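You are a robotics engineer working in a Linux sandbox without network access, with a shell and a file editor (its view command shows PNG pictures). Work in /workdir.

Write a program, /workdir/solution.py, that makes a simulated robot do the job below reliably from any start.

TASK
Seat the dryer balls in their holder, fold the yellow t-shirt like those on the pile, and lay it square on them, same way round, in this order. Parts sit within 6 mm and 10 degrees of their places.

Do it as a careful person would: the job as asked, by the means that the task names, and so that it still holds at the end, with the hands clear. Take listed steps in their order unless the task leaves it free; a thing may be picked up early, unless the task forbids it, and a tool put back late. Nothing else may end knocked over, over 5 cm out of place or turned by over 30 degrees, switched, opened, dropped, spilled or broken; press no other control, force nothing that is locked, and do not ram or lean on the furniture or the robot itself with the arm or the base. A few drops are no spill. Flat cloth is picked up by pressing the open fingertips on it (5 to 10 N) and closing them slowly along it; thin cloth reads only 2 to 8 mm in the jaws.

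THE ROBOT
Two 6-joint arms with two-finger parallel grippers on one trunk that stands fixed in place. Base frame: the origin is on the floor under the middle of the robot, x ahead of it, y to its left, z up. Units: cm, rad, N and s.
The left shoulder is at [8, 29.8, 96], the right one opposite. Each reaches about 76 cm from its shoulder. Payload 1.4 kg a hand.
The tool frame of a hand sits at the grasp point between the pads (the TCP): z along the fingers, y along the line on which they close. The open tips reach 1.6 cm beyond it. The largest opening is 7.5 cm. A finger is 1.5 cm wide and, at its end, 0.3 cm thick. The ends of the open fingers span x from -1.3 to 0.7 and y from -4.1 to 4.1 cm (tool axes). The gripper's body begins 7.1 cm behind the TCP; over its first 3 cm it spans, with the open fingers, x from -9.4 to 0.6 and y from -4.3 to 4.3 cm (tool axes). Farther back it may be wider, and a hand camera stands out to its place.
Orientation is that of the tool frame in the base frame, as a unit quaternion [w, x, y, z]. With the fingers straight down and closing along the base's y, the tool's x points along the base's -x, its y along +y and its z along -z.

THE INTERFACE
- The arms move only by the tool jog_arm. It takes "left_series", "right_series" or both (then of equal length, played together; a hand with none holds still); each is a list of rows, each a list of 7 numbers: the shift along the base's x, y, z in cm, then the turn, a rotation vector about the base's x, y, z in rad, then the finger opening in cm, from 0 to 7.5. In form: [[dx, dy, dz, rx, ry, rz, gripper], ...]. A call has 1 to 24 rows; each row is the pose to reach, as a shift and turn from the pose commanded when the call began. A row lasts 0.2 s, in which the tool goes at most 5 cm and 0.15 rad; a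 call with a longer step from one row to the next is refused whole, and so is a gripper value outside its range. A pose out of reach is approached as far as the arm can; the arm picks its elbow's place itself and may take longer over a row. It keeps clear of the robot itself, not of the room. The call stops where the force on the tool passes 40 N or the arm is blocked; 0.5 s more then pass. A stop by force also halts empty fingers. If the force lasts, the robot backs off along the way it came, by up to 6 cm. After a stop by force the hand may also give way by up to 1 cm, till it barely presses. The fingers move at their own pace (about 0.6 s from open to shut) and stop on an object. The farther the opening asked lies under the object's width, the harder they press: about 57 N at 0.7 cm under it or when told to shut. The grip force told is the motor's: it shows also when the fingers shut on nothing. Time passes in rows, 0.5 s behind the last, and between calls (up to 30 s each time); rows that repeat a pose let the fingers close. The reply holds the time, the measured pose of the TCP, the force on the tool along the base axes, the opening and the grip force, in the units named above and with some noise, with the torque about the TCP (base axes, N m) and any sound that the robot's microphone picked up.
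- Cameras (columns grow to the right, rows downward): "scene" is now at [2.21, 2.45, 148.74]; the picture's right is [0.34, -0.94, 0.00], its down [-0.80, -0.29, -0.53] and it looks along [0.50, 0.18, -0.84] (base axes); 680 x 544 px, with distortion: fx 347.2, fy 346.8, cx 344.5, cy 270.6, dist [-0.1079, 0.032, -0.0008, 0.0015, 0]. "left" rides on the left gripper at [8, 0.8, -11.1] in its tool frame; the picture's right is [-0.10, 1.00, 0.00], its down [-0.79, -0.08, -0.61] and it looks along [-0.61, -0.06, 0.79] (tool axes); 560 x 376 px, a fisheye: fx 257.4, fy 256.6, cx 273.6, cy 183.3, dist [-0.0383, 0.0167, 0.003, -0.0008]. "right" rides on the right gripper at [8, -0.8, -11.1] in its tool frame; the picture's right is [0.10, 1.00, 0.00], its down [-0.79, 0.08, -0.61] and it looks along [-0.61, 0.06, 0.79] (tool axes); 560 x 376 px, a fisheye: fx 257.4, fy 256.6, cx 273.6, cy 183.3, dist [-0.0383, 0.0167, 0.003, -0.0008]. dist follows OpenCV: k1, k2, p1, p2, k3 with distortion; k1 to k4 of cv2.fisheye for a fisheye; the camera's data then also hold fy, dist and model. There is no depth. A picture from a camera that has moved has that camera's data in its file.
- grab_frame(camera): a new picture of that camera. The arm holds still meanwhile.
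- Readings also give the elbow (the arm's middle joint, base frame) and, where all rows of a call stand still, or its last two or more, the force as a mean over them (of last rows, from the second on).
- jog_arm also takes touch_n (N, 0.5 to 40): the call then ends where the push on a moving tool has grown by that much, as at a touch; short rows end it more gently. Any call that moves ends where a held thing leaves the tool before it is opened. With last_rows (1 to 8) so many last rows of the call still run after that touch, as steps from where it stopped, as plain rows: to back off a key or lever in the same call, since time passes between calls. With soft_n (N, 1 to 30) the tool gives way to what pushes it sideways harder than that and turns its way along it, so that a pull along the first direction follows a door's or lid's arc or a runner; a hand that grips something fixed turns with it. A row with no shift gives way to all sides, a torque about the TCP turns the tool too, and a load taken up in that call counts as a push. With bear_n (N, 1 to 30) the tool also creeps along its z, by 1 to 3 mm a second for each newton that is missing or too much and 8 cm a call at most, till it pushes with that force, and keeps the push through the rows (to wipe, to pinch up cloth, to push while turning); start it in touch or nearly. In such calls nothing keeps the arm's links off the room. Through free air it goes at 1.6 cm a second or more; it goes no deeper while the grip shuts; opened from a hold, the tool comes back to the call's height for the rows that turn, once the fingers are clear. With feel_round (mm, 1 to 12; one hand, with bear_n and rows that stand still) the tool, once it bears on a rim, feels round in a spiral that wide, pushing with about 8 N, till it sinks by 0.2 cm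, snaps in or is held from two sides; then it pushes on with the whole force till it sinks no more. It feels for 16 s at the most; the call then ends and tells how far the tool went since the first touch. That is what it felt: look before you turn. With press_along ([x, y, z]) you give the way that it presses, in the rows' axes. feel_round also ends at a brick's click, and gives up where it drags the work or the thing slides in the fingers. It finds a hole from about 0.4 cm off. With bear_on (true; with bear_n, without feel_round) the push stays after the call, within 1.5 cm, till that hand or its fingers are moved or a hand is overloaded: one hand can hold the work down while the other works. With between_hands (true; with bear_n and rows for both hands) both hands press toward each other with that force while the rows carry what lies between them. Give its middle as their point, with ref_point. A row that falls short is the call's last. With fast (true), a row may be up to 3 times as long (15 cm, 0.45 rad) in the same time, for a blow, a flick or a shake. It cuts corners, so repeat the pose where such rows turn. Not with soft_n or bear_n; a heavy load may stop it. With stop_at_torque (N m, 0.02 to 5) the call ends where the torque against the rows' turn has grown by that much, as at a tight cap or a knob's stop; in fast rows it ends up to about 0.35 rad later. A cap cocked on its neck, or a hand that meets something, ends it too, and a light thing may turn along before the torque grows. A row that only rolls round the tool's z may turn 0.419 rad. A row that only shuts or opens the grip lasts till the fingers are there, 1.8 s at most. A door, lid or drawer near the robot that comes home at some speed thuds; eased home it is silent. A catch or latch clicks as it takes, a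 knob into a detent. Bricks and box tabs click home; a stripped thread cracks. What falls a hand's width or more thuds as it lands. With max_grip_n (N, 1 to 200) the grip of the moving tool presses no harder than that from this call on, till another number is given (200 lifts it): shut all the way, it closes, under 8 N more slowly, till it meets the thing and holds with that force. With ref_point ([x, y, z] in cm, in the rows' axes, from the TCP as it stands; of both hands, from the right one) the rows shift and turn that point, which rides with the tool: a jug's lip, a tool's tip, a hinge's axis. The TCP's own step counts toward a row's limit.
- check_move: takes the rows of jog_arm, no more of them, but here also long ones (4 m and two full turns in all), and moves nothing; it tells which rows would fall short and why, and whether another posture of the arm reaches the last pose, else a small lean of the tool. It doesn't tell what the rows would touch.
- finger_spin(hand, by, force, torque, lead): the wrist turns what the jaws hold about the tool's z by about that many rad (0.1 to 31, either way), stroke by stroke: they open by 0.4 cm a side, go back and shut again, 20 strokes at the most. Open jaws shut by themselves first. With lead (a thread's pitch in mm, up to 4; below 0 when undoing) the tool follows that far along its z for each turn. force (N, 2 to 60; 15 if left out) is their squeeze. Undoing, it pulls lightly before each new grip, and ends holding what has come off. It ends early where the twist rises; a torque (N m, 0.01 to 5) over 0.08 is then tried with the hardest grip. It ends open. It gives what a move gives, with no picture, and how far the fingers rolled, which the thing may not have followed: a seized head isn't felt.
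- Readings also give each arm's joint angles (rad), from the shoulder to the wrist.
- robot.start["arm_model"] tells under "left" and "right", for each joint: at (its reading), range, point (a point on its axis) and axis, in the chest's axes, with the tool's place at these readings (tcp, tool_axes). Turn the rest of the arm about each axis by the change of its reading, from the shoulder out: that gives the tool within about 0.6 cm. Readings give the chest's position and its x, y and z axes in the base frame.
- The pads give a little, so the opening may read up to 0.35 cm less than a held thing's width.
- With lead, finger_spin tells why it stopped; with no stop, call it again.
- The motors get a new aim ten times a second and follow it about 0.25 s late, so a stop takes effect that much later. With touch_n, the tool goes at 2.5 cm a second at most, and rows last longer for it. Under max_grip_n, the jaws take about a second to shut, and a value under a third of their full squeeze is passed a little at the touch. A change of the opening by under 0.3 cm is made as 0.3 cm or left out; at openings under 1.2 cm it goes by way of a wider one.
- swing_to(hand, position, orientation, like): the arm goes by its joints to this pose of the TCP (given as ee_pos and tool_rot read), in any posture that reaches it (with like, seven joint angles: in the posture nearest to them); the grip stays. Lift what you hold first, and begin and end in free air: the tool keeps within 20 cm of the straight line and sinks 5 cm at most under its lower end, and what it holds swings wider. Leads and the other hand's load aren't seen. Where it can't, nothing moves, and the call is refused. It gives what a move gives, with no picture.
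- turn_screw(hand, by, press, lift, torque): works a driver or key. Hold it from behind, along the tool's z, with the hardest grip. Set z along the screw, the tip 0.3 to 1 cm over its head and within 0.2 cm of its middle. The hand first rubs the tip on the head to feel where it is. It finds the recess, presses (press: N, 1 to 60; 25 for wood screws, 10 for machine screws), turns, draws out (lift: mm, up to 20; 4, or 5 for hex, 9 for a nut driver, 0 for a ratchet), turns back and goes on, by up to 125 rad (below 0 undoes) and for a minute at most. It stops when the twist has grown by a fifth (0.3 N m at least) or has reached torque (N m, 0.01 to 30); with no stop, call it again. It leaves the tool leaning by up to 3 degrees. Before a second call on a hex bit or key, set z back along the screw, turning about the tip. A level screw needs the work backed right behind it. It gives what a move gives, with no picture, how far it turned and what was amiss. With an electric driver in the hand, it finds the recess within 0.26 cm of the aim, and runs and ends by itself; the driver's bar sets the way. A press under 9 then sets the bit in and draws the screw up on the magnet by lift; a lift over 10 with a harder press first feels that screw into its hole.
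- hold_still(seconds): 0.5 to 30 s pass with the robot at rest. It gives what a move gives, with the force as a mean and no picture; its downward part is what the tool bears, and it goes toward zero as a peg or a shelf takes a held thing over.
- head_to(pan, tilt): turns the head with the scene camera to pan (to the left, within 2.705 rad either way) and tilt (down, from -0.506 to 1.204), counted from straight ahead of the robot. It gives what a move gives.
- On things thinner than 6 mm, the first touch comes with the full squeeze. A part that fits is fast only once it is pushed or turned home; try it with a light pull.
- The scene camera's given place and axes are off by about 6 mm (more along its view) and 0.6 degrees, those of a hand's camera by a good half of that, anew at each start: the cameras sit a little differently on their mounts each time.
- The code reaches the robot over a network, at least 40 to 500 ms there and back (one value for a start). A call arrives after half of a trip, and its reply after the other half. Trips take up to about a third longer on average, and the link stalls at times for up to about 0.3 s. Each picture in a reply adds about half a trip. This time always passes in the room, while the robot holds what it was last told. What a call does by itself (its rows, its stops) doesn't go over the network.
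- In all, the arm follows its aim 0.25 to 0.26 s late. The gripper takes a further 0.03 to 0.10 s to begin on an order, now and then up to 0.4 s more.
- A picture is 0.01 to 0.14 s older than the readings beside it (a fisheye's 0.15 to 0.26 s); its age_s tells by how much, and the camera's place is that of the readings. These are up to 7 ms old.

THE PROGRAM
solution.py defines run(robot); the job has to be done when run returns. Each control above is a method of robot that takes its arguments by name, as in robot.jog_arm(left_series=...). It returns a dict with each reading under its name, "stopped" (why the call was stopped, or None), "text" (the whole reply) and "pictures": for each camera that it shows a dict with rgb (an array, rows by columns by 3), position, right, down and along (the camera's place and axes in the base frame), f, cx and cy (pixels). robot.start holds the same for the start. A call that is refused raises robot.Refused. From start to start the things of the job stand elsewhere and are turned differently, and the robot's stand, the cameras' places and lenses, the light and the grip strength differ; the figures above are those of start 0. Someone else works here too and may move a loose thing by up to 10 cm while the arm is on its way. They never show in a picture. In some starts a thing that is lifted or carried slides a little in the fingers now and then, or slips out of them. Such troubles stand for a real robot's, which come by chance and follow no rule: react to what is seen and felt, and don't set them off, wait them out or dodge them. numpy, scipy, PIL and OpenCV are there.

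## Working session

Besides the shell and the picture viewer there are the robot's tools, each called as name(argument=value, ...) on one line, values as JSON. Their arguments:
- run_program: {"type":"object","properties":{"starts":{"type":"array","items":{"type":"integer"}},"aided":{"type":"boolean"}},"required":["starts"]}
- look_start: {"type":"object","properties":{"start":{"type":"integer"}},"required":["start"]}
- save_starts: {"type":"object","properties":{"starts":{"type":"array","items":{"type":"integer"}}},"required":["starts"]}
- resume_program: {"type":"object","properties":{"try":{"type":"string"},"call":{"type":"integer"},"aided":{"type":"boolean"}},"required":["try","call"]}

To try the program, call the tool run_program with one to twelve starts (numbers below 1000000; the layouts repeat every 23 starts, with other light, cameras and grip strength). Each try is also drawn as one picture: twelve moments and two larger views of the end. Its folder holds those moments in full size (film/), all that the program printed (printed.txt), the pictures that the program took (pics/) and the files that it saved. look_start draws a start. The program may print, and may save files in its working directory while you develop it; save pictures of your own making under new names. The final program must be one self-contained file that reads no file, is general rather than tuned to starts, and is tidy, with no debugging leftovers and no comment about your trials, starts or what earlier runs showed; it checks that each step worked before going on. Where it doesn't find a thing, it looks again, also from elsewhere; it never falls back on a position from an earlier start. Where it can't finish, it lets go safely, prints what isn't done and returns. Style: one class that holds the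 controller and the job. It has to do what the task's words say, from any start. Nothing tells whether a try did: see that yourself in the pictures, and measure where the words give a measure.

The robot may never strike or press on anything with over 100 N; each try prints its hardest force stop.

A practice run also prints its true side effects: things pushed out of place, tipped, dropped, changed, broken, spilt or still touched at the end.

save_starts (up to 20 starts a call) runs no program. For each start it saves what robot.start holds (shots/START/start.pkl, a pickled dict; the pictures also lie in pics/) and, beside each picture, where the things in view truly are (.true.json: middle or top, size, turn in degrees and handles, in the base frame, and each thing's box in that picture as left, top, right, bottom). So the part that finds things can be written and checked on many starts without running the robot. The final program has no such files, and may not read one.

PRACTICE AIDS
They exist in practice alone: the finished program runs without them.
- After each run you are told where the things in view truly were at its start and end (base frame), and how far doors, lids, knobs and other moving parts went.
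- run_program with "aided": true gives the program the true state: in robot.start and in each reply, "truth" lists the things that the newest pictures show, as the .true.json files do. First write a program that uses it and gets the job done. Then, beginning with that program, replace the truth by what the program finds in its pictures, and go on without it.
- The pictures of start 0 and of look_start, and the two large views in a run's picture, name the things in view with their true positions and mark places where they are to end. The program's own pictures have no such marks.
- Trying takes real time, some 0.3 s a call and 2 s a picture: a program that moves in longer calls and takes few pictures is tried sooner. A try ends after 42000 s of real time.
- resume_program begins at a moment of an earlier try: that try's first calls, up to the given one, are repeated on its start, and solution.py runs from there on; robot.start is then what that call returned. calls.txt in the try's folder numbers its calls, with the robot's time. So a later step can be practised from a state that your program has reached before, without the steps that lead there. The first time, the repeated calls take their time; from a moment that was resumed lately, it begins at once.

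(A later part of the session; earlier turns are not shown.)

```bash
cd /workdir; sed -n 252,292p src/d_job.py; cat src/a_head.py
```

```text
            if self.shirt.area < 0.4 * SHIRT_AREA:
                last = 'heap' if self.shake_out_heap() else None
            elif frame or last == 'sleeves':
                last = 'hem' if self.hang_by_hem() else 'sleeves'
            else:
                last = 'sleeves' if self.hang_by_sleeves(first=last == 'heap') else last
        raise RuntimeError('the t-shirt does not come to lie flat')

    # ------------------------------------------------------------------ folding the shirt

    def fold_spots(self, frame, side):
        """Where that side's hand pinches the hem's corner, and the other one the sleeve."""
        spots = self.shirt.xy[self.shirt.depth > 1.4]
        a, b = (self.in_frame(frame, spots) * (1, -SIDE[side])).T
        hindrance = 3 * np.maximum(0, 3.5 - self.room(spots)) + 3 * np.maximum(0, self.edge + 2.5 - spots[:, 0])
        corner = 0.7 * a - b + 1.5 * np.maximum(0, distance(side, spots) - 62)
        sleeve = 0.4 * abs(a - 28.5) - b + 3 * np.maximum(0, distance(OTHER[side], spots) - 62)
        return {side: spots[(corner + hindrance).argmin()], OTHER[side]: spots[(sleeve + hindrance).argmin()]}

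    def fold_routes(self, frame, side, spots):
        """Each hand's way over the fold line. The sleeve's has three more points, to where it waits."""
        mirror, routes = vec(1, -SIDE[side]), {}
        for hand, spot in spots.items():
            a, b = self.in_frame(frame, spot) * mirror
            if hand == side:
                end = min(2 * FOLD_LINE + 4.2 - b, b - 4.5)
                route = arc(b, end, 1.0, (35, 80, 130)) + [(end, 1.8)]
            else:
                wait, end = min(12.5, b - 3), min(2 * FOLD_LINE + 6.2 - b, b - 6)
                route = arc(b, wait, 0.9, (50, 100)) + [(wait, 2.8)]
                route += [(min(y, wait - 0.5), max(z, 3.5)) for y, z in arc(b, end, 0.62, (80, 110, 140))] + [(end, 2.6)]
            routes[hand] = [at(placed((a, y) * mirror, frame.origin, frame.yaw), TABLE + z) for y, z in [(b, 0)] + route]
            note('SIDE', side, hand, a, b, end, 'r', distance(hand, spot))  #DBG
        return routes

    def draw_fold_in(self, frame, side, poses, lines):
        """Watches a side's fold, and draws each hand on until the fold lies on that hand's line.

        A pinch drags the whole shirt a little; its other edge shows by how much.
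        """
        inward, stations = at(placed((0, SIDE[side]), 0, frame.yaw), 0), np.arange(6, 33, 2)
"""Seat the dryer balls, fold the yellow t-shirt and lay it on the pile.

Lengths are in cm and angles in degrees. Things are located with the scene camera; just before a
hand takes or sets down something, its own camera tells how far its readings are off at that place.
A hand's position is that of the middle of its fingertips.
"""
import itertools
from types import SimpleNamespace
import os, time, builtins  #DBG

import cv2
import numpy as np
from scipy import ndimage
from scipy.spatial import cKDTree
from scipy.spatial.transform import Rotation as Rot

HANDS = ('left', 'right')
SIDE = {'left': 1, 'right': -1}
OTHER = {'left': 'right', 'right': 'left'}
UP = np.array([0., 0., 1.])
TIP = np.array([-0.3, 0., 1.6])  # middle of the fingertips, tool axes
DOWN = Rot.from_matrix(np.diag([-1., 1., -1.]))
# Outer corners of the gripper's body and of its camera, from the fingertips.
BULK = np.array([[10, 0, -11.5], [-9.1, 4.3, -8.7], [-9.1, -4.3, -8.7], [0.9, 4.3, -8.7], [0.9, -4.3, -8.7]])
# Spheres round a hand that must keep off the trunk's upper corner and the upper arm.
HAND_SPHERES = np.array([[-2.8, 0, -3], [8.5, 0, -13.4], [-4.4, 0, -8.1]])
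HAND_RADII, TRUNK_CORNER, UPPER_ARM = (7.9, 4.2, 9.5), (14.3, 41, 84.3), (10.3, 30)
# Radii round the points that posture gives along an arm, which must keep off the other arm's.
ARM_RADII = np.array([8.2, 5.9, 4.8, 5.6, 4, 6.8, 5, 1.5, 3.9])
JOINT_RANGES = np.array([[-2.58, 3.01], [-1.53, 2.05], [0.035, 3.05],
                         [-1.535, 1.535], [0.035, 3.10], [-2.059, 2.059]])
HEAD_TILT = 0.95
# How far below a touch to aim for a press of some 6 N, by the distance from the shoulder.
PRESS_DEPTH = ((32, 46, 58, 63), (1.0, 1.5, 2.6, 3.1))
DROOP = ((46, 62), (0.3, 1.2))  # how far the fingertips hang below their reading, likewise

TABLE, TABLE_DEPTH = 74.0, 52.0
BALL_RADIUS, BALL_Z, SEATED_Z = 2.42, TABLE + 2.35, TABLE + 2.9
HOLDER_HALF, HOLDER_TOP = (10.0, 3.6), TABLE + 2.1
CUPS, CUP_RADIUS = np.array([[-6.4, 0], [0, 0], [6.4, 0]]), 2.55
BALL_GRIP, BALL_TO_TIP = 4.0, np.array([0, 0, 0.9])
PILE_TOP = TABLE + 4.1
# Half the outline of a folded shirt, from the collar round to the fold.
FOLDED_OUTLINE = [(8.9, 0), (9.3, 4.4), (8.3, 6), (7.2, 8), (5.8, 8.7), (2, 8.6), (-3, 8.2),
                  (-7.8, 8.2), (-8.8, 6.8), (-9.4, 3), (-9.6, 0)]
# A spread shirt's outline without the sleeve: along the hem and one side, and from shoulder to neck.
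BODY_OUTLINE = [(0, -7), (0, 13.5), (20, 14)], [(32.5, 13), (37.3, 5), (36.3, 2), (36.3, -2), (37.3, -5)]
SHIRT_WIDTH, SHIRT_LENGTH, SHIRT_AREA = 28.0, 37.5, 1095.0
FOLD_LINE = 7.8  # from the shirt's middle to a side's fold
DRAWBAR = 11.0  # from the hand to where a half-lifted folded shirt drags
np.set_printoptions(precision=1, suppress=True, linewidth=170)  #DBG
_log = open('log.txt', 'a') if '_start' in os.getcwd() else None  #DBG
START = int(os.getcwd().split('_start')[1]) if '_start' in os.getcwd() else 0  #DBG
def note(*a): builtins.print(*[round(float(x), 2) if isinstance(x, (float, np.floating)) else x for x in a], file=_log, flush=True)  #DBG


def vec(*values):
    return np.array(values, float)


def at(point, z):
    return vec(point[0], point[1], z)


def level(points, z):
    """Points of the plane, raised to the height z."""
    return np.concatenate([points, np.broadcast_to(z, points.shape[:-1])[..., None]], -1)


def norm(v):
    return np.linalg.norm(v, axis=-1)


def unit(v):
    return v / np.maximum(norm(v), 1e-9)[..., None]


def perp(u):
    return vec(-u[1], u[0])


def heading(u):
    return np.degrees(np.arctan2(u[1], u[0]))


def toward(angle):
    return vec(np.cos(np.radians(angle)), np.sin(np.radians(angle)))


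def wrap(angle):
    return (angle + 180) % 360 - 180


def grid(half, step):
    """Offsets that fill a square, one a row."""
    line = np.arange(-half, half + step / 2, step)
    return np.stack(np.meshgrid(line, line), -1).reshape(-1, 2)


def placed(points, centre, yaw):
    """Points given along and across a thing, in the base frame."""
    u = toward(yaw)
    return centre + np.asarray(points, float) @ np.array([u, perp(u)])


def along_line(corners):
    """Points about 1 cm apart along a line of corners, and the direction of the line at each."""
    points, directions = [], []
    for a, b in zip(np.array(corners, float), np.array(corners[1:], float)):
        count = int(np.ceil(norm(b - a)))
        points += [a + (b - a) * (k + 0.5) / count for k in range(count)]
        directions += [unit(b - a)] * count
    return np.array(points), np.array(directions)


def arc(start, end, height, angles):
    """Places between start and end, with their heights, on a bow that is flatter than a circle."""
    middle, radius = (start + end) / 2, (start - end) / 2
    return [(middle + radius * toward(t)[0], 0.8 + height * abs(radius) * toward(t)[1]) for t in angles]


def about_z(angle):
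    return Rot.from_euler('z', angle, degrees=True)


def leaning(tilt, direction):
    """The turn that swings a hanging tool's tips out in the given direction."""
    return Rot.from_rotvec(at(-perp(toward(direction)), 0) * np.radians(tilt))


def orient(yaw, tilt=0.0):
    """Fingers down, closing across the direction yaw and tilted out along it."""
    return leaning(tilt, yaw) * about_z(yaw) * DOWN


def tilt_of(rot):
    return np.degrees(np.arccos(np.clip(-rot.apply(UP)[2], -1, 1)))


def shoulder(hand):
    return vec(6, 30 * SIDE[hand], 96)


def azimuth(hand, point):
    return heading(point[:2] - shoulder(hand)[:2])


def distance(hand, points):
    return norm(points[..., :2] - shoulder(hand)[:2])


def posture(hand, tip, rot):
    """The arm's margin to its limits (below zero: out of reach) and points along its body."""
    upper, fore = 26.4, 25.224
    axes, side, origin = rot.as_matrix(), SIDE[hand], shoulder(hand)
    wrist = tip - axes @ (TIP + vec(4.4, 0, 16.63)) - origin
    out = unit(at(wrist, 0))
    across, z = at(perp(out), 0), axes[:, 2]
    pitch = np.arctan2(-z[2], z @ out)
    pitch += 2 * np.pi * (pitch < -2.0)
    radius, height = wrist @ out - 2 - 7.4 * np.cos(pitch), wrist[2] + 7.4 * np.sin(pitch)
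    span = np.hypot(radius, height)
    if span > upper + fore - 0.05:
        return -1, None
    bend = np.arccos(np.clip((span ** 2 - upper ** 2 - fore ** 2) / (2 * upper * fore), -1, 1))
    lift = np.arctan2(radius, height) - np.arctan2(fore * np.sin(bend), upper + fore * np.cos(bend))
    zero = np.cross(across, UP * np.sin(pitch) - out * np.cos(pitch))
    joints = vec(-side * np.arctan2(out[1], out[0]), lift, bend + 0.2402,
                 pitch - lift - bend - 0.2402 + np.pi / 2,
                 np.pi / 2 + side * np.arcsin(np.clip(z @ across, -1, 1)),
                 -side * np.arctan2(np.cross(zero, -axes[:, 0]) @ z, -zero @ axes[:, 0]))
    margin = min(np.min(joints - JOINT_RANGES[:, 0]), np.min(JOINT_RANGES[:, 1] - joints),
                 (upper + fore - span) / 25)
    elbow = origin + out * (2 + upper * np.sin(lift)) + UP * upper * np.cos(lift)
    forearm = origin + out * (2 + radius) + UP * height - elbow
    body = [elbow + forearm * k for k in (0, 0.25, 0.5, 0.75, 1)]
    body += [tip + axes @ k for k in ([-4.5, 0, -17.5], [-3, 0, -10], [8, 0, -12], [0, 0, -3])]
    return margin, np.array(body)


def trunk_gap(tip, rot):
    """How far a hand stays from the robot's trunk and upper arms."""
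    centres = abs(tip + rot.apply(HAND_SPHERES))
    gaps = np.minimum(norm(np.maximum(centres - TRUNK_CORNER, 0)), norm(centres[:, :2] - UPPER_ARM))
    return np.min(gaps - HAND_RADII)


def within_reach(hand, tip, rot):
    """The orientation, tilted away from the shoulder as little as reach needs; else None."""
    best, found = 0.03, None
    for tilt in range(0, 110, 3):
        tilted = leaning(tilt, azimuth(hand, tip)) * rot
        margin = posture(hand, tip, tilted)[0]
        if margin > 0.1:
            return tilted
        if margin > best + 0.004:
            best, found = margin, tilted
    return found


def towing_path(start, first, goal, last, allowed):
    """Points and headings for a hand that tows a thing, turning it from heading first to last.

    The thing's tail follows a curve, as wide as the points that are allowed to the hand permit.
    """
    t = np.linspace(0, 1, 400)[:, None]
    begin, end = start - DRAWBAR * toward(first), goal - DRAWBAR * toward(last)
    for bend in np.array([0.4, 0.32, 0.24, 0.17, 0.1, 0.05]) * norm(end - begin):
        tail = ((1 - t) ** 3 * begin + 3 * t * (1 - t) ** 2 * (begin + 0.2 * norm(end - begin) * toward(first))
                + 3 * t * t * (1 - t) * (end - bend * toward(last)) + t ** 3 * end)
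        ahead = unit(np.gradient(tail, axis=0))
        points = tail + DRAWBAR * ahead
        if allowed(points).all():
            break
    gone = np.r_[0, np.cumsum(norm(np.diff(points, axis=0)))]
    picks = np.searchsorted(gone, np.linspace(0, gone[-1] - 1e-6, 11))
    note('  tow bend', bend, 'ok', allowed(points).all(), 'len', gone[-1], 'max x', points[:, 0].max(), 'r', distance('right', points).max())  #DBG
    return points[picks], heading(ahead[picks].T), gone[picks]


def project(picture, points):
    """Pixel positions of points in the base frame."""
    rays = np.asarray(points, float) - picture['position']
    x, y, z = (rays @ picture[axis] for axis in ('right', 'down', 'along'))
    k = picture['dist']
    if picture['model'] == 'fisheye':
        radius = np.maximum(np.hypot(x, y), 1e-9)
        angle = np.arctan2(radius, z)
        scale = angle * np.polyval([k[3], k[2], k[1], k[0], 1], angle ** 2) / radius
        u, v = x * scale, y * scale
    else:
        x, y = x / np.maximum(z, 1e-3), y / np.maximum(z, 1e-3)
        r2 = x * x + y * y
        scale = np.polyval([k[4], k[1], k[0], 1], r2)
        u = x * scale + 2 * k[2] * x * y + k[3] * (r2 + 2 * x * x)
        v = y * scale + k[2] * (r2 + 2 * y * y) + 2 * k[3] * x * y
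    return np.stack([u * picture['f'] + picture['cx'], v * picture['fy'] + picture['cy']], -1)


def sample(picture, layer, points):
    """What a layer of the picture holds where the points appear; NaN outside the picture."""
    pixels = project(picture, points)
    flat = pixels.reshape(-1, 2).astype(np.float32)
    padded = np.resize(flat, (len(flat) // 1000 + 1, 1000, 2))
    values = cv2.remap(picture[layer], padded, None, cv2.INTER_LINEAR, borderValue=(np.nan,) * 4)
    depth = picture[layer].shape[2:]
    return values.reshape(-1, *depth)[:len(flat)].reshape(*pixels.shape[:-1], *depth)


def develop(picture, hidden=None):
    """Adds colour layers, taken relative to the table's grey so that the light drops out."""
    log = np.log(cv2.GaussianBlur(picture['rgb'].astype(np.float32), (0, 0), 0.6) + 6)
    colour = np.dstack([log[..., 0] - log[..., 1], log[..., 1] - log[..., 2], log[..., 1]])
    grey = (abs(colour[..., 0] - 0.05) < 0.2) & (abs(colour[..., 1] - 0.1) < 0.25)
    if grey.any():
        grey &= colour[..., 2] >= np.percentile(colour[..., 2][grey], 60)
        colour -= np.median(colour[grey], 0)
    red, yellow, _ = np.moveaxis(colour, -1, 0)
    layers = {
        'colour': colour,
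        'yellow': (yellow > 0.4) & (red < 0.65 * yellow) & (red > -0.1),
        'wood': np.clip((red - 0.06) / 0.16, 0, 1) * (yellow < 1.5 * red) * (yellow > 0.35 * red),
        'red': np.clip((red - 0.15) / 0.4, 0, 1) * (yellow < 0.4 * red)}
    for name, layer in layers.items():
        layers[name] = layer.astype(np.float32)
        if hidden is not None:
            layers[name][hidden] = np.nan
    return {**picture, **layers}


def from_above(picture, layer, low, high, z, step):
    """A layer redrawn as seen from above on the level z, and the place of each of its cells."""
    xy = np.stack(np.meshgrid(np.arange(low[0], high[0], step), np.arange(low[1], high[1], step),
                              indexing='ij'), -1)
    return sample(picture, layer, level(xy, z)), xy
```

```bash
cd /workdir; cat src/b_move.py
```

```text
class LaundryJob:
    """The robot's controller and the job it does."""

    def __init__(self, robot):
        self.robot, self.now = robot, robot.start
        self.aim = {hand: (self.tip(hand), self.rot(hand), min(self.opening(hand), 7.5)) for hand in HANDS}
        self.sag = {hand: np.zeros(3) for hand in HANDS}  # reading less command
        self.shift = {}  # for each hand: reading less place in the scene picture
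        self.wide = set()  # hands that rest far out to the side
        self.obstacles = np.empty((0, 3))
        self.scene = self.edge = self.holder = self.pile = self.shirt = self.lane = self.hem = self.front = None
        self.t0 = time.time()  #DBG

    # ------------------------------------------------------------------ moving

    def rot(self, hand):
        return Rot.from_quat(np.roll(self.now[hand + '_tool_rot'], -1))

    def tip(self, hand):
        return self.now[hand + '_ee_pos'] + self.rot(hand).apply(TIP)

    def opening(self, hand):
        return self.now[hand + '_opening']

    def shift_of(self, hand):
        """The hand's known offset from the scene picture, or else the other hand's."""
        return self.shift.get(hand, next(iter(self.shift.values()), np.zeros(2)))

    def learn_shift(self, hand, seen):
        self.shift[hand] = 0.4 * self.shift.get(hand, seen) + 0.6 * seen

    def series(self, poses):
        """The rows of jog_arm for each hand's poses."""
        rows = {hand + '_series': [] for hand in poses}
        for hand, path in poses.items():
            origin, turn = self.aim[hand][0] - self.aim[hand][1].apply(TIP), np.zeros(3)
            for tip, rot, grip in path:
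                short = (rot * self.aim[hand][1].inv()).as_rotvec()
                turn = min(short, short - 2 * np.pi * unit(short), key=lambda way: norm(way - turn))
                rows[hand + '_series'].append(np.r_[tip - rot.apply(TIP) - origin, turn, grip].tolist())
        return rows

    def steps(self, paths, speed):
        """The way points, cut into steps that fit a row and keep the hands in time."""
        poses = {hand: [self.aim[hand]] for hand in paths}
        for stage in zip(*paths.values()):
            legs, count = {}, 1
            for hand, (tip, rot, grip, *pace) in zip(paths, stage):
                start = poses[hand][-1]
                way = np.zeros(3) if tip is None else tip - self.sag[hand] - start[0]
                turn = np.zeros(3) if rot is None else (rot * start[1].inv()).as_rotvec()
                legs[hand] = start, way, turn, start[2] if grip is None else grip
                count = max(count, int(np.ceil(max(norm(way) / min(speed, *pace, 4.7), norm(turn) / 0.14))))
            for hand, (start, way, turn, grip) in legs.items():
                poses[hand] += [(start[0] + way * k, Rot.from_rotvec(turn * k) * start[1], grip)
                                for k in np.arange(1, count + 1) / count]
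        return {hand: path[1:] for hand, path in poses.items()}

    def move(self, paths, speed=4.7, free=True):
        """Takes the hands through their way points (tip, rot, opening[, speed]); None keeps a value.

        free tells that the hands end in the air. Returns False if they ran into something or lost the cloth.
        """
        poses = self.steps(paths, speed)
        while any(poses.values()):
            part = {hand: path[:24] for hand, path in poses.items()}
            self.now = self.robot.jog_arm(**self.series(part))
            done, stopped = len(part[next(iter(part))]), self.now['stopped']
            if stopped:
                done = 1 + np.argmin(sum(norm([pose[0] for pose in path] - self.tip(hand))
                                         for hand, path in part.items()))
            self.aim.update({hand: path[done - 1] for hand, path in part.items()})
            poses = {hand: path[done:] for hand, path in poses.items()}
            if stopped or any('reach' in key for key in self.now):
                note('  STOPPED', self.now['t'], stopped, [(k, v) for k, v in self.now.items() if 'reach' in k], [self.tip(h) for h in paths])  #DBG
                for hand in paths:
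                    self.aim[hand] = (self.tip(hand) - self.sag[hand], self.rot(hand), self.aim[hand][2])
                if stopped and ('left the' not in stopped or min(map(self.opening, paths)) < 0.1):
                    return False
                poses = self.steps({hand: [(tip + self.sag[hand], rot, grip) for tip, rot, grip in path]
                                    for hand, path in poses.items()}, 4.7)
        for hand in paths if free else ():
            tip, rot, grip = self.aim[hand]
            self.sag[hand] = self.tip(hand) - tip
            if (self.rot(hand) * rot.inv()).magnitude() > 0.1:
                note('  ROT OFF', hand, (self.rot(hand) * rot.inv()).magnitude())  #DBG
                self.aim[hand] = (tip, self.rot(hand), grip)
        return True

    @staticmethod
    def pose(hand, tip, rot, opening=None, *speed):
        """A way point that is tilted further where reach needs it, and clear of the trunk."""
        tilted = within_reach(hand, tip, rot) if posture(hand, tip, rot)[0] < 0.03 else None
        rot = rot if tilted is None else tilted
        return (tip + vec(max(0, 1.3 - trunk_gap(tip, rot)), 0, 0), rot, opening, *speed)

    def travel(self, hand, tip, rot, opening=None, start=None):
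        """Way points round the shoulder to a pose in the air, which keep the wrist off its stop."""
        first, last = (vec(azimuth(hand, point), distance(hand, point), point[2],
                           *(about_z(-azimuth(hand, point)) * turned * DOWN.inv()).as_rotvec())
                       for point, turned, *_ in (start or self.aim[hand], (tip, rot)))
        points = []
        for angle, radius, z, *turn in first + np.outer([1 / 3, 2 / 3], last - first):
            between = at(shoulder(hand)[:2] + max(radius, 24) * toward(angle), max(z, min(max(first[2], last[2]), 90)))
            points.append(self.pose(hand, between, about_z(angle) * Rot.from_rotvec(turn) * DOWN))
        return points + [self.pose(hand, tip, rot, opening)]

    def park(self, *hands):
        """Lifts the hands and takes them out of the scene camera's way; one by one if they meet."""
        for group in [hands] + [[hand] for hand in hands * 2]:
            paths = {}
            for hand in group:
                rest = vec(12, 48 * SIDE[hand], 100) if hand in self.wide else vec(19, 42 * SIDE[hand], 100)
                if norm(self.tip(hand) - rest) > 4:
                    lifted = self.pose(hand, at(self.tip(hand), max(self.tip(hand)[2], 86)), self.aim[hand][1])
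                    paths[hand] = [lifted] + self.travel(hand, rest, orient(azimuth(hand, rest), 9), start=lifted)
            if paths:
                if group is not hands: note('  PARK AGAIN', group, self.tip(group[0]))  #DBG
                self.move(paths)

    def room(self, points):
        """How far the points lie from the holder and the pile."""
        return cKDTree(self.obstacles[:, :2]).query(points)[0]

    def headroom(self, tip, rot):
        """How far the gripper's body and camera stay above the table and what stands on it."""
        corners = tip + rot.apply(BULK)
        near = norm(corners[:, None, :2] - self.obstacles[:, :2]) < 3
        return np.min(corners[:, 2] - np.max(near * self.obstacles[:, 2], axis=1, initial=TABLE))

    def clear_pose(self, hand, tip, rot, *speed):
        """A way point that is in reach, raised where the gripper's bulk needs it."""
        rise = max(0, 1.2 - self.headroom(*self.pose(hand, tip, rot)[:2]))
        return self.pose(hand, tip + rise * UP, rot, None, *speed)

    def stances(self, hand, tips, yaw, turns, span):
        """Ways to hold a hand along the tips, each as cost, orientations and points on the arm.

        tips[1] is where it takes hold; turns tells how the held thing has turned at each tip.
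        """
        found = []
        airborne = bool(tips[1][2] > TABLE + 2)
        tilts = (0, 10, 20, 28, 36, 43) + (50,) * airborne
        for swing, tilt in itertools.product(range(-span, span + 1, 15), tilts):
            first = orient(yaw + swing, tilt)
            if posture(hand, tips[1], first)[0] < 0.04 or trunk_gap(tips[1], first) < 1:
                continue
            rots = [first if k == 1 else within_reach(hand, tip, turn * first)
                    for k, (tip, turn) in enumerate(zip(tips, turns))]
            if all(rot is not None for rot in rots):
                margins, bodies = zip(*(posture(hand, *pose) for pose in zip(tips, rots)))
                low = np.maximum(0, 1.2 - vec(*map(self.headroom, tips, rots)))
                cost = abs(swing) + (0.01 if airborne else 0.04) * tilt ** 2
                cost += 300 * max(0, 0.1 - min(margins)) + 40 * low[1] + 12 * low.max()
                found.append((cost, rots, np.array(bodies)))
        return found

    def choose_stance(self, tips, yaws, turns, span):
        """The best orientations along each hand's tips that are in reach and keep the arms apart."""
        ranked = []
        for choice in itertools.product(*(self.stances(h, tips[h], yaws[h], turns, span) for h in tips)):
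            apart = norm(choice[0][2][:, :, None] - choice[-1][2][:, None]) - ARM_RADII[:, None] - ARM_RADII
            gap = apart.min() if len(choice) == 2 else 99
            ranked.append((sum(stance[0] for stance in choice) + 15 * max(0, 4.5 - gap), gap, choice))
        narrowest = -1
        for cost, gap, choice in sorted(ranked, key=lambda entry: entry[0]):
            if gap < narrowest:
                continue
            rots = {hand: stance[1] for hand, stance in zip(tips, choice)}
            ways = {h: self.travel(h, tips[h][0], rots[h][0])
                    + [self.pose(h, *pose) for pose in zip(tips[h][1:], rots[h][1:])] for h in tips}
            rows = self.series({h: [(*pose[:2], 4) for pose in way] for h, way in ways.items()})
            verdict = self.robot.check_move(**rows)['text']
            if 'short' not in verdict:
                note('  stance', [(round(heading(-r[1].apply([1, 0, 0]))), round(tilt_of(r[1])), round(tilt_of(r[-2]))) for r in rots.values()], 'gap', gap, 'cost', cost)  #DBG
                return rots
            note('   refused, gap', gap, 'cost', cost, verdict[:300])  #DBG
            narrowest = gap + 0.5 if len(choice) == 2 else 0
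        note('  NO STANCE', [t[1] for t in tips.values()])  #DBG
        return None

    # ------------------------------------------------------------------ handling cloth

    def plan(self, routes, yaws, turns, span):
        """Each hand's tips and orientations along its route, with a pose in the air at either end."""
        tips = {hand: np.array([route[0] + 8 * UP, *route, route[-1] + 7 * UP]) + at(self.shift_of(hand), 0)
                for hand, route in routes.items()}
        for hand, path in tips.items():
            path[:, 2] += np.interp(distance(hand, path), *DROOP)
        turns = turns or [Rot.identity()] * len(routes[next(iter(routes))])
        return tips, self.choose_stance(tips, yaws, [turns[0], *turns, turns[-1]], span)

    def touch_down(self, hands, tips, rots, width):
        """Takes the open hands to their first spots and down, until each lags behind: it touches.

        Returns where they were sent last, or None if they did not get there.
        """
        self.move({hand: self.travel(hand, tips[hand][0], rots[hand][0], width)
                   + [(tips[hand][1] + 3 * UP, rots[hand][1], width, 3.5)]
                   for hand in hands})
        if max(norm(self.tip(hand) - tips[hand][1] - 3 * UP) for hand in hands) > 4:
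            note('  NOT THERE', [self.tip(h) for h in hands])  #DBG
            return None
        targets = {hand: tips[hand][1] + (0.012 * tilt_of(rots[hand][1]) - 0.9) * UP for hand in hands}
        self.move({hand: [(target + 1.4 * UP, None, None, 1.5), (target, None, None, 0.7)]
                   for hand, target in targets.items()}, free=False)
        for _ in range(4):
            hovering = [hand for hand in targets if self.tip(hand)[2] - targets[hand][2] < 0.5]
            if not hovering:
                break
            targets.update({hand: targets[hand] - 0.8 * UP for hand in hovering})
            self.move({hand: [(targets[hand], None, None, 0.7)] for hand in hovering}, free=False)
        return targets

    def slide(self, spots, yaws, way):
        """Presses the open fingertips on the cloth at the spots, and slides it over the table."""
        tips, rots = self.plan({hand: [at(spot, TABLE), at(spot + way, TABLE)] for hand, spot in spots.items()},
                               yaws, None, 30)
        note('SLIDE', spots, way)  #DBG
        if rots and self.touch_down(spots, tips, rots, 4):
            note('  touched', [(self.tip(h), self.now[h + '_contact_force']) for h in spots])  #DBG
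            paths, goals, aims = {}, {hand: self.tip(hand) + at(way, 0) for hand in spots}, {}
            for hand, goal in goals.items():
                first, last = 0.7 * np.interp(distance(hand, tips[hand][1:3]), *PRESS_DEPTH)
                aims[hand] = goal - last * UP
                paths[hand] = [(self.tip(hand) - first * UP, None, None, 0.7), (aims[hand], rots[hand][2], None, 1.2)]
            for _ in range(3):
                self.move(paths, free=False)
                lags = {hand: at(goal - self.tip(hand), 0) for hand, goal in goals.items()}
                note('  slid', lags, [(self.now[h + '_contact_force'], round(self.tip(h)[2], 1)) for h in spots])  #DBG
                if max(map(norm, lags.values())) < 0.6:
                    break
                aims = {hand: aims[hand] + np.clip(lags[hand], -2, 2) for hand in spots}
                paths = {hand: [(aim, None, None, 1.2)] for hand, aim in aims.items()}
            self.move({hand: [(goal + 0.3 * UP, None, None, 1), (goal + 2 * UP, None, None, 1.5),
                              (goal + 7 * UP, rots[hand][3], None)] for hand, goal in goals.items()})
        self.park(*spots)

    def pinch(self, spots, tips, rots, width, firmer=0.0):
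        """Presses the open fingertips on the cloth at the spots and closes them along it.

        Returns by how much each hand had to be moved from its planned tip to get there.
        """
        targets = self.touch_down(spots, tips, rots, width)
        if targets is None:
            return {}
        paths, offsets = {}, {}
        for hand, spot in spots.items():
            seen, tilt = self.seen_shift(hand), tilt_of(rots[hand][1])
            if seen is not None and tilt < 15:
                self.learn_shift(hand, seen)
            shift, out = self.shift_of(hand), unit(rots[hand][1].apply(UP)[:2])
            if seen is not None:  # the lower the camera is, the less it tells of distance
                shift = seen - np.interp(tilt, (25, 40), (0, 1)) * ((seen - shift) @ out) * out
            goal = spot[:2] + shift + 0.6 * min(1, tilt / 20) * out
            offsets[hand] = at(goal - tips[hand][1][:2], 0.6 * np.clip(self.tip(hand)[2] - tips[hand][1][2], -1, 1))
            skid = 0.015 * tilt * toward(azimuth(hand, goal))
            touch = at(targets[hand][:2] + goal - skid - self.tip(hand)[:2], self.tip(hand)[2])
            note('  touch', hand, self.tip(hand), 'target', targets[hand], 'goal', goal, self.now[hand + '_contact_force'])  #DBG
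            pressed = touch - (np.interp(distance(hand, goal), *PRESS_DEPTH) + firmer) * UP
            paths[hand] = [(at(targets[hand], touch[2] + 1.2), None, None), (touch + 1.2 * UP, None, None, 1),
                           (touch + 0.4 * UP, None, None), (pressed + 0.3 * UP, None, None, 0.8)]
            closing = [*np.arange(width - 0.8, 1.2, -0.8), 0, 0, 0]
            paths[hand] += [(pressed - 0.2 * (k % 2) * UP, None, gap) for k, gap in enumerate(closing)]
        self.move(paths, free=False)
        for hand in spots: note('  closed', hand, self.now['t'], self.tip(hand), self.now[hand + '_contact_force'], self.opening(hand))  #DBG
        return offsets

    def holds_cloth(self, hands):
        return all(self.aim[hand][2] == 0 and 0.08 < self.opening(hand) < 2.5 for hand in hands)

    def rolled(self, rot, spot, angle):
        """The orientation rolled so that the outer finger stands lower, and no edge slips under it."""
        closing = unit(rot.apply((0, 1, 0))[:2])
        inward = max(closing, -closing, key=lambda way: self.depth_in_shirt(spot + 1.5 * way[None])[0])
        return leaning(angle, heading(inward)) * rot

    def take_hold(self, spots, tips, rots, width, roll=0):
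        """Pinches the cloth at the spots; deeper in it, firmer and more rolled where that fails.

        Returns each hand's poses along the rest of its tips, or None if the cloth was not caught.
        """
        offsets, missed = {}, spots
        for again in (0, 1):
            grips = {hand: (rots[hand][0], self.rolled(rots[hand][1], spot, roll + 6 * again))
                     for hand, spot in missed.items()}
            offsets.update(self.pinch(missed, tips, grips, width, 0.5 * again))
            missed = {hand: self.inside(spot, self.depth_in_shirt(spot[None])[0] + 0.6)
                      for hand, spot in spots.items() if not self.holds_cloth([hand])}
            if not missed:
                return {hand: list(zip(tips[hand][2:-1] + offsets[hand], rots[hand][2:-1])) for hand in spots}
            if again or not offsets:
                break
            self.move({hand: [(self.tip(hand) + 3 * UP, None, None, 1.5)] for hand in missed})
        self.release(spots)
        return None

    def grasp(self, routes, yaws, turns=None, width=3.5, span=30, roll=0):
        """Takes hold of the cloth at the start of each hand's route; returns what take_hold does."""
        tips, rots = self.plan(routes, yaws, turns, span)
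        spots = {hand: route[0][:2] for hand, route in routes.items()}
        return rots and self.take_hold(spots, tips, rots, width, roll)

    def draw(self, poses, first, last, speed, offset=(0, 0)):
        """Takes the cloth through a slice of the poses, moved by the offset; tells if it is still held."""
        paths = {hand: [self.clear_pose(hand, tip + at(offset, 0), rot) for tip, rot in path[first:last]]
                 for hand, path in poses.items()}
        for path in paths.values() if last is None else ():
            path[-1] += (0.7 * speed,)
        held = self.move(paths, speed, free=False) and self.holds_cloth(poses)
        note('  drawn', held, self.now['t'], [(self.tip(h), self.opening(h), self.now[h + '_contact_force']) for h in poses])  #DBG
        return held

    def release(self, hands, away=(0, 0), apart=0.0, brush=False):
        """Lets go of the cloth and parks the hands, which first move that way and apart.

        With brush they do so before they rise, and so unroll the end that they held.
        """
        paths = {}
        for hand in hands:
            tip, rot = self.aim[hand][0] + self.sag[hand], self.aim[hand][1]
            tip[2] = max(tip[2], self.tip(hand)[2] - 0.2)
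            aside = vec(away[0], away[1] + SIDE[hand] * apart, 0)
            if brush:
                paths[hand] = [(tip, None, 2.0)] * 3 + [self.clear_pose(hand, tip + aside, rot, 1.5)]
            else:
                paths[hand] = [(tip + 0.2 * k * UP, None, 3.0) for k in (1, 2, 3)]
            paths[hand] += [self.clear_pose(hand, tip + rise * UP + aside, rot, pace)
                            for rise, pace in ((2, 2), (7, 3.5))]
        self.move(paths)
        self.park(*hands)
```

```bash
cd /workdir; cat src/c_see.py; cat build.py; ls dev
```

```text
    # ------------------------------------------------------------------ seeing

    def look(self):
        """A new picture from the scene camera."""
        reply = self.robot.grab_frame(camera='scene')
        self.scene = develop(reply['pictures']['scene'])
        self.things = reply.get('truth') or []  #DBG
        if time.time() - self.t0 > 8400: raise RuntimeError('time')  #DBG

    def look_from(self, hand):
        """A new picture from a hand's camera, with the gripper and the lens's rim blanked out."""
        picture = self.robot.grab_frame(camera=hand)['pictures'][hand]
        rot, half = self.rot(hand), self.opening(hand) / 2
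        tcp = self.tip(hand) - rot.apply(TIP)
        hidden = cv2.dilate((picture['rgb'].max(2) < 8).astype(np.uint8), np.ones((9, 9)))
        hidden[250:] = 1
        for side in (1, -1):
            finger = [(x, side * (half + y), 2.0) for x in (-1, 0.6) for y in (-0.45, 0.7)]
            finger += [(x, side * (half + y), -5) for x in (-3, 0.8) for y in (-0.4, 3.4)]
            corners = project(picture, tcp + rot.apply(finger)).astype(np.int32)
            cv2.fillConvexPoly(hidden, cv2.convexHull(corners), 1)
        return develop(picture, hidden > 0)

    def search(self, finder, what):
        """What finder makes of the scene; where it finds nothing, the head turns and looks again."""
        found = finder()
        for pan in (0.0, -0.45, 0.45):
            if found is not None:
                break
            self.park(*HANDS)
            self.now = self.robot.head_to(pan=pan, tilt=HEAD_TILT)
            self.look()
            found = finder()
            self.now = self.robot.head_to(pan=0.0, tilt=HEAD_TILT)
        if found is None:
            raise RuntimeError(f'I cannot find {what}')
        return found

    def search_beside(self, hand, finder, what):
        """Searches for a thing that the hand may hide. It moves aside only then: a wall may be near."""
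        found = finder()
        if hand not in self.wide and (found is None or SIDE[hand] * found.centre[1] > 38):
            self.wide.add(hand)
            self.park(hand)
            self.look()
            found = None
        return found or self.search(finder, what)

    def find_table(self):
        """The x of the table's front edge."""
        colour, xy = from_above(self.scene, 'colour', (12, -25), (55, 25), TABLE, 0.2)
        light = np.median(np.nan_to_num(colour[..., 2], nan=-2), axis=1)
        rise = (light[6:] - light[:-6]) * (light[6:] > -0.3)
        return xy[rise.argmax() + 3, 0, 0] if rise.max() > 0.3 else None

    def patches(self, layer, z, gap):
        """The patches of one colour on the table, each as its points, the largest first."""
        values, xy = from_above(self.scene, layer, (self.edge - 1, -95),
                                (self.edge + TABLE_DEPTH, 85), z, 0.25)
        mask = ndimage.binary_opening(values > 0.5)
        labels, count = ndimage.label(ndimage.binary_dilation(mask, iterations=gap))
        return sorted((xy[mask & (labels == k + 1)] for k in range(count)), key=len, reverse=True)

    @staticmethod
    def fit_pose(score, centre, yaw, span, turn):
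        """The centre and yaw near the given ones that score best, found from coarse to fine."""
        for half, step, swing in ((span, 0.4, turn), (0.4, 0.1, turn / 5)):
            centres = centre + grid(half, step)
            yaws = yaw + np.linspace(-swing, swing, 9)
            scores = np.array([score(centres, y) for y in yaws])
            i, j = np.unravel_index(scores.argmax(), scores.shape)
            centre, yaw = centres[j], yaws[i]
        return SimpleNamespace(centre=centre, yaw=yaw, score=scores.max())

    @staticmethod
    def contrast(picture, layer, centres, yaw, points, normals, z, width=0.3):
        """For each centre, how much more of the layer lies inside each edge point than outside."""
        sides = []
        for offset in (-width, width):
            xy = centres[:, None] + placed(points + offset * normals, 0, yaw)
            sides.append(sample(picture, layer, level(xy, z)))
        return sides[0] - sides[1]

    def fit_holder(self, picture, centre, yaw, span, turn):
        """The holder's pose, by its outline and the rims of its empty cups."""
        long, wide = HOLDER_HALF
        edge = [((a, s * wide), (0, s)) for s in (1, -1) for a in np.linspace(-9.3, 9.3, 14)]
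        edge += [((s * long, b), (s, 0)) for s in (1, -1) for b in np.linspace(-3, 3, 8)]
        points, normals = np.array(edge, float).transpose(1, 0, 2)
        sight = picture['position'][:2] - placed(points, centre, yaw)
        z = np.where((placed(normals, 0, yaw) * sight).sum(1) > 0, TABLE, HOLDER_TOP)
        spokes = np.array([toward(a) for a in range(0, 360, 24)] * 3)
        rims = spokes * CUP_RADIUS + np.repeat(CUPS, 15, axis=0)

        def score(centres, angle):
            outline = self.contrast(picture, 'wood', centres, angle, points, normals, z)
            cups = self.contrast(picture, 'colour', centres, angle, rims, spokes, HOLDER_TOP)
            shade = np.clip(-cups[..., 2], -0.1, 0.4) * (abs(cups[..., 0]) < 0.12)
            return (np.nansum(outline, 1) + np.nansum(shade, 1)) / len(points)

        return self.fit_pose(score, centre, yaw, span, turn)

    def find_holder(self):
        fits = []
        for points in self.patches('wood', HOLDER_TOP, 5):
            if 40 < len(points) / 16 < 260:
                axis = np.linalg.eigh(np.cov(points.T))[1][:, 1]
                fits.append(self.fit_holder(self.scene, points.mean(0), heading(axis), 3.2, 10))
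        best = max(fits, key=lambda fit: fit.score, default=None)
        if best is None or best.score < 0.3:
            return None
        best.cups = placed(CUPS, best.centre, best.yaw)
        wood = sample(self.scene, 'wood', level(best.cups[:, None] + grid(1, 0.5), SEATED_Z))
        best.empty = [k for k in range(len(CUPS)) if wood[k].mean() > 0.5]
        return best

    def holder_in_view(self, picture):
        """The holder as the left hand's camera sees it, or None if it is not where it stood."""
        centre = self.holder.centre + self.shift_of('left')
        best = max((self.fit_holder(picture, start, self.holder.yaw, 3.2, 8)
                    for start in placed(CUPS, centre, self.holder.yaw)),
                   key=lambda fit: fit.score - 0.03 * norm(fit.centre - centre))
        note('  holder seen', best.centre - centre, best.yaw - self.holder.yaw, best.score)  #DBG
        return best if best.score > 0.2 and norm(best.centre - centre) < 3.2 else None

    def find_pile(self):
        """The pose of the pile's top shirt; its yaw points to the collar."""
        patches = self.patches('red', PILE_TOP - 1.1, 3)
        if not patches or len(patches[0]) / 16 < 200:
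            return None
        points, directions = along_line(FOLDED_OUTLINE + [(a, -b) for a, b in FOLDED_OUTLINE[-2::-1]])
        normals = directions[:, ::-1] * (1, -1)
        spokes = np.array([toward(a) for a in range(120, 241, 15)])

        def score(centres, angle):
            outline = self.contrast(self.scene, 'red', centres, angle, points, normals, PILE_TOP - 1.1, 0.4)
            neck = self.contrast(self.scene, 'colour', centres, angle, vec(8, 0) + 4.2 * spokes, spokes,
                                 PILE_TOP - 1.1, 0.7)
            shade = np.clip(-neck[..., 0] - neck[..., 2], -0.12, 0.12)
            return np.nansum(outline, 1) / len(points) + 1.5 * np.nansum(shade, 1) / len(spokes)

        best = max((self.fit_pose(score, patches[0].mean(0), yaw, 1.6, 15) for yaw in range(0, 360, 30)),
                   key=lambda fit: fit.score)
        best.yaw = wrap(best.yaw)
        return best if best.score > 0.5 else None

    @staticmethod
    def roundness(picture, centres, band=0.14, full=0.3):
        """For each centre, how well a grey ball there explains the picture (0 to 1)."""
        sight = unit(centres - picture['position'])
        first = unit(np.cross(sight, [0, 1, 0]))
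        angles = np.linspace(0, 2 * np.pi, 20, endpoint=False)[:, None]
        ring = first[:, None] * np.cos(angles) + np.cross(sight, first)[:, None] * np.sin(angles)
        core, inner, outer = (sample(picture, 'colour', centres[:, None] + ring * k * BALL_RADIUS)
                              for k in (0.55, 1 - band, 1 + band))
        step = np.minimum(norm(outer - inner) / full, 1) - 0.3 * np.minimum(norm(inner - core) / 0.6, 1)
        grey = (norm(inner[..., :2]) < 0.17) & (core[..., 2] > -1.6) & (inner[..., 2] < 0)
        return np.where(np.isnan(step), 0.25, step * grey).mean(1)

    def find_loose_balls(self):
        """The middles of the balls that lie on the table, at most one for each empty cup."""
        colour, xy = from_above(self.scene, 'colour', (self.edge, -85),
                                (self.edge + TABLE_DEPTH, 85), BALL_Z, 0.4)
        shade = colour[..., 2]
        spots = xy[(norm(colour[..., :2]) < 0.15) & (shade < -0.15) & (shade > -1.2)]
        spots = spots[norm(spots[:, None] - self.holder.cups).min(1) > 3]
        scores = self.roundness(self.scene, level(spots, BALL_Z))
        balls = []
        self.ball_scores = []  #DBG
        while len(balls) < len(self.holder.empty) and scores.max(initial=0) > (0.76 if balls else 0.55):
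            near = level(spots[scores.argmax()] + grid(0.4, 0.1), BALL_Z)
            fine = self.roundness(self.scene, near)
            weight = np.maximum(fine - fine.max() + 0.05, 0)
            balls.append(weight @ near / weight.sum())
            self.ball_scores.append(round(float(scores.max()), 2))  #DBG
            scores[norm(spots - balls[-1][:2]) < 4] = 0
        self.ball_rest = scores.max(initial=0)  #DBG
        return balls or None

    def ball_in_view(self, picture, place):
        """The middle of a ball near the place, by its direction and apparent size; or None."""
        spots = place + level(grid(3.6, 0.3), 0)
        scores = self.roundness(picture, spots)
        if scores.max() < 0.5:
            note('  no ball', scores.max())  #DBG
            return None
        rays = spots[scores.argmax()] + level(grid(0.6, 0.1), 0) - picture['position']
        centres = (picture['position'] + rays * np.linspace(0.9, 1.1, 17)[:, None, None]).reshape(-1, 3)
        best = centres[self.roundness(picture, centres, 0.04, 0.6).argmax()]
        note('  ball seen', spots[scores.argmax()] - place, scores.max(), 'fine', best - place)  #DBG
        return best

    def find_shirt(self, z=TABLE + 0.4):
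        """The yellow shirt as it appears on the level z: points, outline, area and depth map."""
        step, low = 0.2, vec(self.edge - 8, -90)
        values, xy = from_above(self.scene, 'yellow', low, (self.edge + TABLE_DEPTH + 4, 60), z, step)
        mask = cv2.morphologyEx((values > 0.5).astype(np.uint8), cv2.MORPH_OPEN, np.ones((3, 3)))
        contours = cv2.findContours(mask, cv2.RETR_EXTERNAL, cv2.CHAIN_APPROX_NONE)[0]
        contour = max(contours, key=cv2.contourArea, default=None)
        if contour is None or cv2.contourArea(contour) * step ** 2 < 100:
            return None
        mask = cv2.drawContours(mask * 0, [contour], -1, 1, -1) > 0
        depth = (ndimage.distance_transform_edt(mask) - ndimage.distance_transform_edt(~mask)) * step
        return SimpleNamespace(points=xy[mask], outline=low + contour[:, 0, ::-1] * step, z=z, low=low,
                               step=step, xy=xy, depth=depth, area=mask.sum() * step ** 2)

    def look_at_shirt(self, z=TABLE + 0.4):
        self.look()
        self.shirt = self.search(lambda: self.find_shirt(z), 'the yellow t-shirt')
        note('LOOK', self.now['t'], round(time.time() - self.t0), 'area', round(self.shirt.area), [{k: v for k, v in t.items() if k not in ('box', 'name')} for t in self.things if 'yellow' in t['name'] or ('red' in t['name'] and z > PILE_TOP)])  #DBG

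    def depth_in_shirt(self, points):
        """How far inside the shirt's outline the points lie (below zero: outside)."""
        cells = np.moveaxis((points - self.shirt.low) / self.shirt.step, -1, 0)
        return ndimage.map_coordinates(self.shirt.depth, cells, order=1, mode='nearest')

    def seen_shift(self, hand):
        """How far from its place in the scene picture a touching hand's camera sees the shirt's edge."""
        picture, tip, guess = self.look_from(hand), self.tip(hand), self.shift_of(hand)
        yellow, xy = from_above(picture, 'yellow', tip[:2] - 6.5, tip[:2] + 6.5, tip[2], 0.1)
        colour = sample(picture, 'colour', level(xy, tip[2]))
        lit = (colour[..., 2] > -1.3) | (colour[..., 0] > colour[..., 1] + 0.4)
        cloth = ndimage.binary_opening(yellow > 0.5)
        bare = ndimage.binary_opening((yellow < 0.5) & lit, iterations=2)
        edge = xy[cloth & ndimage.binary_dilation(bare, iterations=2) & (norm(xy - tip[:2]) < 6.5)]
        if len(edge) < 40:
            note('  shift', hand, 'no edge')  #DBG
            return None
        offsets = grid(3, 0.1)
        misfit = abs(self.depth_in_shirt(edge[::len(edge) // 60 + 1] - guess - offsets[:, None]) - 0.2)
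        cost = np.minimum(misfit, 0.8).mean(1) + 0.025 * (offsets ** 2).sum(1)
        note('  shift', hand, guess, '+', offsets[cost.argmin()], 'n', len(edge), 'cost', cost.min())  #DBG
        return guess + offsets[cost.argmin()] if cost.min() < 0.45 else None

    def inside(self, point, depth):
        """The nearest point that lies that deep inside the shirt's outline, and clear of other things."""
        deep = self.shirt.xy[self.shirt.depth > min(depth, self.shirt.depth.max() / 2)]
        hindrance = np.maximum(0, 3.5 - self.room(deep)) + np.maximum(0, self.edge + 1.5 - deep[:, 0])
        return deep[(norm(deep - point) + 5 * hindrance * (self.shirt.z < PILE_TOP)).argmin()]

    @staticmethod
    def outermost(points, direction, band=0.4):
        """The middle of those points that reach farthest in the direction."""
        extent = points @ unit(direction)
        return points[extent > extent.max() - band].mean(0)

    def heap_ends(self):
        """The heap's two protruding ends: a pointed one (sleeve) and a blunt one (collar)."""
        centre = self.shirt.points.mean(0)
        rays = self.shirt.outline - centre
        angles = np.round(heading(rays.T)).astype(int) % 360
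        radius = np.zeros(360)
        np.maximum.at(radius, angles, norm(rays))
        radius = ndimage.maximum_filter1d(radius, 3, mode='wrap')
        pointed, blunt = (ndimage.gaussian_filter1d(radius, s, mode='wrap') for s in (3, 7))
        blunt -= 0.5 * ndimage.gaussian_filter1d(radius, 25, mode='wrap')
        collar, gap = max(itertools.product(range(360), range(110, 150)),
                          key=lambda c: blunt[c[0]] + pointed[c[0] - c[1]])
        return [centre + toward(a) * radius[a] for a in (collar - gap, collar)]

    def axis_frame(self):
        """Axes of a shirt that lies straight: a runs from the middle of the hem to that of the collar."""
        frame = SimpleNamespace(origin=self.shirt.points.mean(0), yaw=180.0)
        for _ in range(2):
            outline = self.in_frame(frame, self.shirt.outline)
            sides = [(outline[side * outline[:, 1] > 2], side) for side in (1, -1)]
            hem = np.mean([self.outermost(half, vec(-1, 0.7 * side), 0.3) for half, side in sides], 0)
            neck = np.mean([self.outermost(half, vec(1, 0.2 * side), 0.3) for half, side in sides], 0)
            frame.origin, frame.yaw = placed(hem, frame.origin, frame.yaw), frame.yaw + heading(neck - hem)
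        a, b = self.in_frame(frame, self.shirt.points).T
        frame.origin = placed((self.hem_line(a, b), 0), frame.origin, frame.yaw)
        frame.length = a.max() - 0.2 - self.hem_line(a, b)
        note('  axis', frame.origin, frame.yaw, 'L', frame.length, [(a, round(float(self.side_edge(frame, 'left', a - 1, a + 1)), 1), round(float(self.side_edge(frame, 'right', a - 1, a + 1)), 1)) for a in (2, 8, 14, 20, 26, 31)])  #DBG
        return frame

    @staticmethod
    def hem_line(a, b):
        """Where the middle of the hem lies among points of the shirt."""
        middle = a[abs(b) < 4]
        return np.percentile(middle, 0.5) - 0.15 if len(middle) else 0.0

    def shirt_frame(self, yaw=180.0):
        """Axes of the shirt: a runs from the middle of the hem to the collar, b across it."""
        points, best = self.shirt.points, None
        for angle in yaw + np.arange(-30, 31.0):
            a, b = points @ toward(angle), points @ perp(toward(angle))
            hem = np.percentile(a, 0.5) - 0.15
            body = b[a < hem + 16]
            low, high = np.percentile(body, [0.7, 99.3]) + vec(-0.15, 0.15)
            fill = len(body) * self.shirt.step ** 2 / (16 * (high - low))
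            if best is None or fill > best.fill:
                best = SimpleNamespace(origin=placed((hem, (low + high) / 2), 0, angle), yaw=angle,
                                       width=high - low, length=a.max() - 0.2 - hem, fill=fill)
        note('  frame', best.origin, best.yaw, 'W', best.width, 'L', best.length, 'fill', best.fill)  #DBG
        return best

    @staticmethod
    def in_frame(frame, points):
        return placed(points - frame.origin, 0, -frame.yaw)

    def yellow_in(self, frame):
        """Looks, and returns a and b of all that is yellow, though an arm may cut the shirt in parts."""
        self.look()
        yellow, xy = from_above(self.scene, 'yellow', frame.origin - (45, 32), frame.origin + (10, 32),
                                TABLE + 0.6, 0.2)
        return self.in_frame(frame, xy[ndimage.binary_opening(yellow > 0.5)]).T

    def body_frame(self, sides):
        """Axes of the spread shirt, fitted to its outline on these sides; misfit tells how well."""
        half = np.concatenate([along_line(line)[0] for line in BODY_OUTLINE]) - (18, 0)
        points = np.concatenate([half * (1, -SIDE[side]) for side in sides])
        guess = self.axis_frame()
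        middle = placed((18, 0), guess.origin, guess.yaw)
        points = points[placed(points, middle, guess.yaw)[:, 0] > self.edge + 0.5]

        def fitted(scale):
            def score(centres, yaw):
                depths = self.depth_in_shirt(centres[:, None] + placed(scale * points, 0, yaw))
                return -np.minimum(abs(depths), 1.5).mean(1)

            fit = self.fit_pose(score, middle, guess.yaw, 4, 10)
            return SimpleNamespace(origin=placed((-18 * scale, 0), fit.centre, fit.yaw), yaw=fit.yaw,
                                   misfit=-fit.score, length=SHIRT_LENGTH * scale)

        frame = min(map(fitted, (0.99, 1.005, 1.02, 1.035)), key=lambda fit: fit.misfit)
        note('  body', frame.origin, frame.yaw, 'misfit', frame.misfit, frame.length)  #DBG
        return frame

    def packet_frame(self, yaw):
        """The rectangle round the folded shirt, its yaw within 45 degrees of the given one."""
        rays = (self.shirt.points - self.shirt.points.mean(0)) @ (1, 1j)
        yaw += (np.degrees(np.angle((rays ** 4).sum())) / 4 - yaw) % 90 - 45  # its corners set this phase
        local = placed(self.shirt.points, 0, -yaw)
        length, width = np.ptp(local, axis=0)
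        centre = placed(np.percentile(local, (1.5, 98.5), axis=0).mean(0), 0, yaw)
        note('  packet', centre, yaw, 'L', length, 'W', width, 'fill', self.shirt.area / length / width)  #DBG
        return SimpleNamespace(origin=centre, yaw=yaw, length=length, width=width)
"""build.py [final|trial.py]"""
import sys
s=''.join(open(f'/workdir/src/{n}.py').read() for n in ('a_head','b_move','c_see','d_job')).replace('\n\nclass Laundry','\n\n\nclass Laundry').replace('\n\n\n\nclass','\n\n\nclass')
if sys.argv[1:]==['final']: s=''.join(l for l in s.splitlines(True) if not l.rstrip().endswith('#DBG'))
elif sys.argv[1:]: s+='\n'+open(sys.argv[1]).read()
open('/workdir/solution.py','w').write(s)
__pycache__
base.py
big.py
cam.py
core.py
data.py
e1.py
e10.py
e11.py
e12.py
e13.py
e14.py
e15.py
e16.py
e17.py
e2.py
e3.py
e4.py
e5.py
e6.py
e7.py
e8.py
e9.py
ed.py
ends.py
f1.py
final.py
flats.py
half.py
halfpinch.py
k1.py
k2.py
k3.py
land.py
lanes.py
layouts.py
lib.py
log.sh
m4.py
mock.py
mock2.py
mockall.sh
packs.py
pf.py
pinches.py
pk.py
probe.py
probe2.py
probe3.py
probe4.py
probe5.py
probe6.py
roll.py
seq.py
shadow.py
shear.py
sheet.py
sides.py
sim
slid.py
spread.py
stage.py
t1.py
t2.py
t3.py
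t4.py
t5.py
tops.py
tv.py
zerr.py
```

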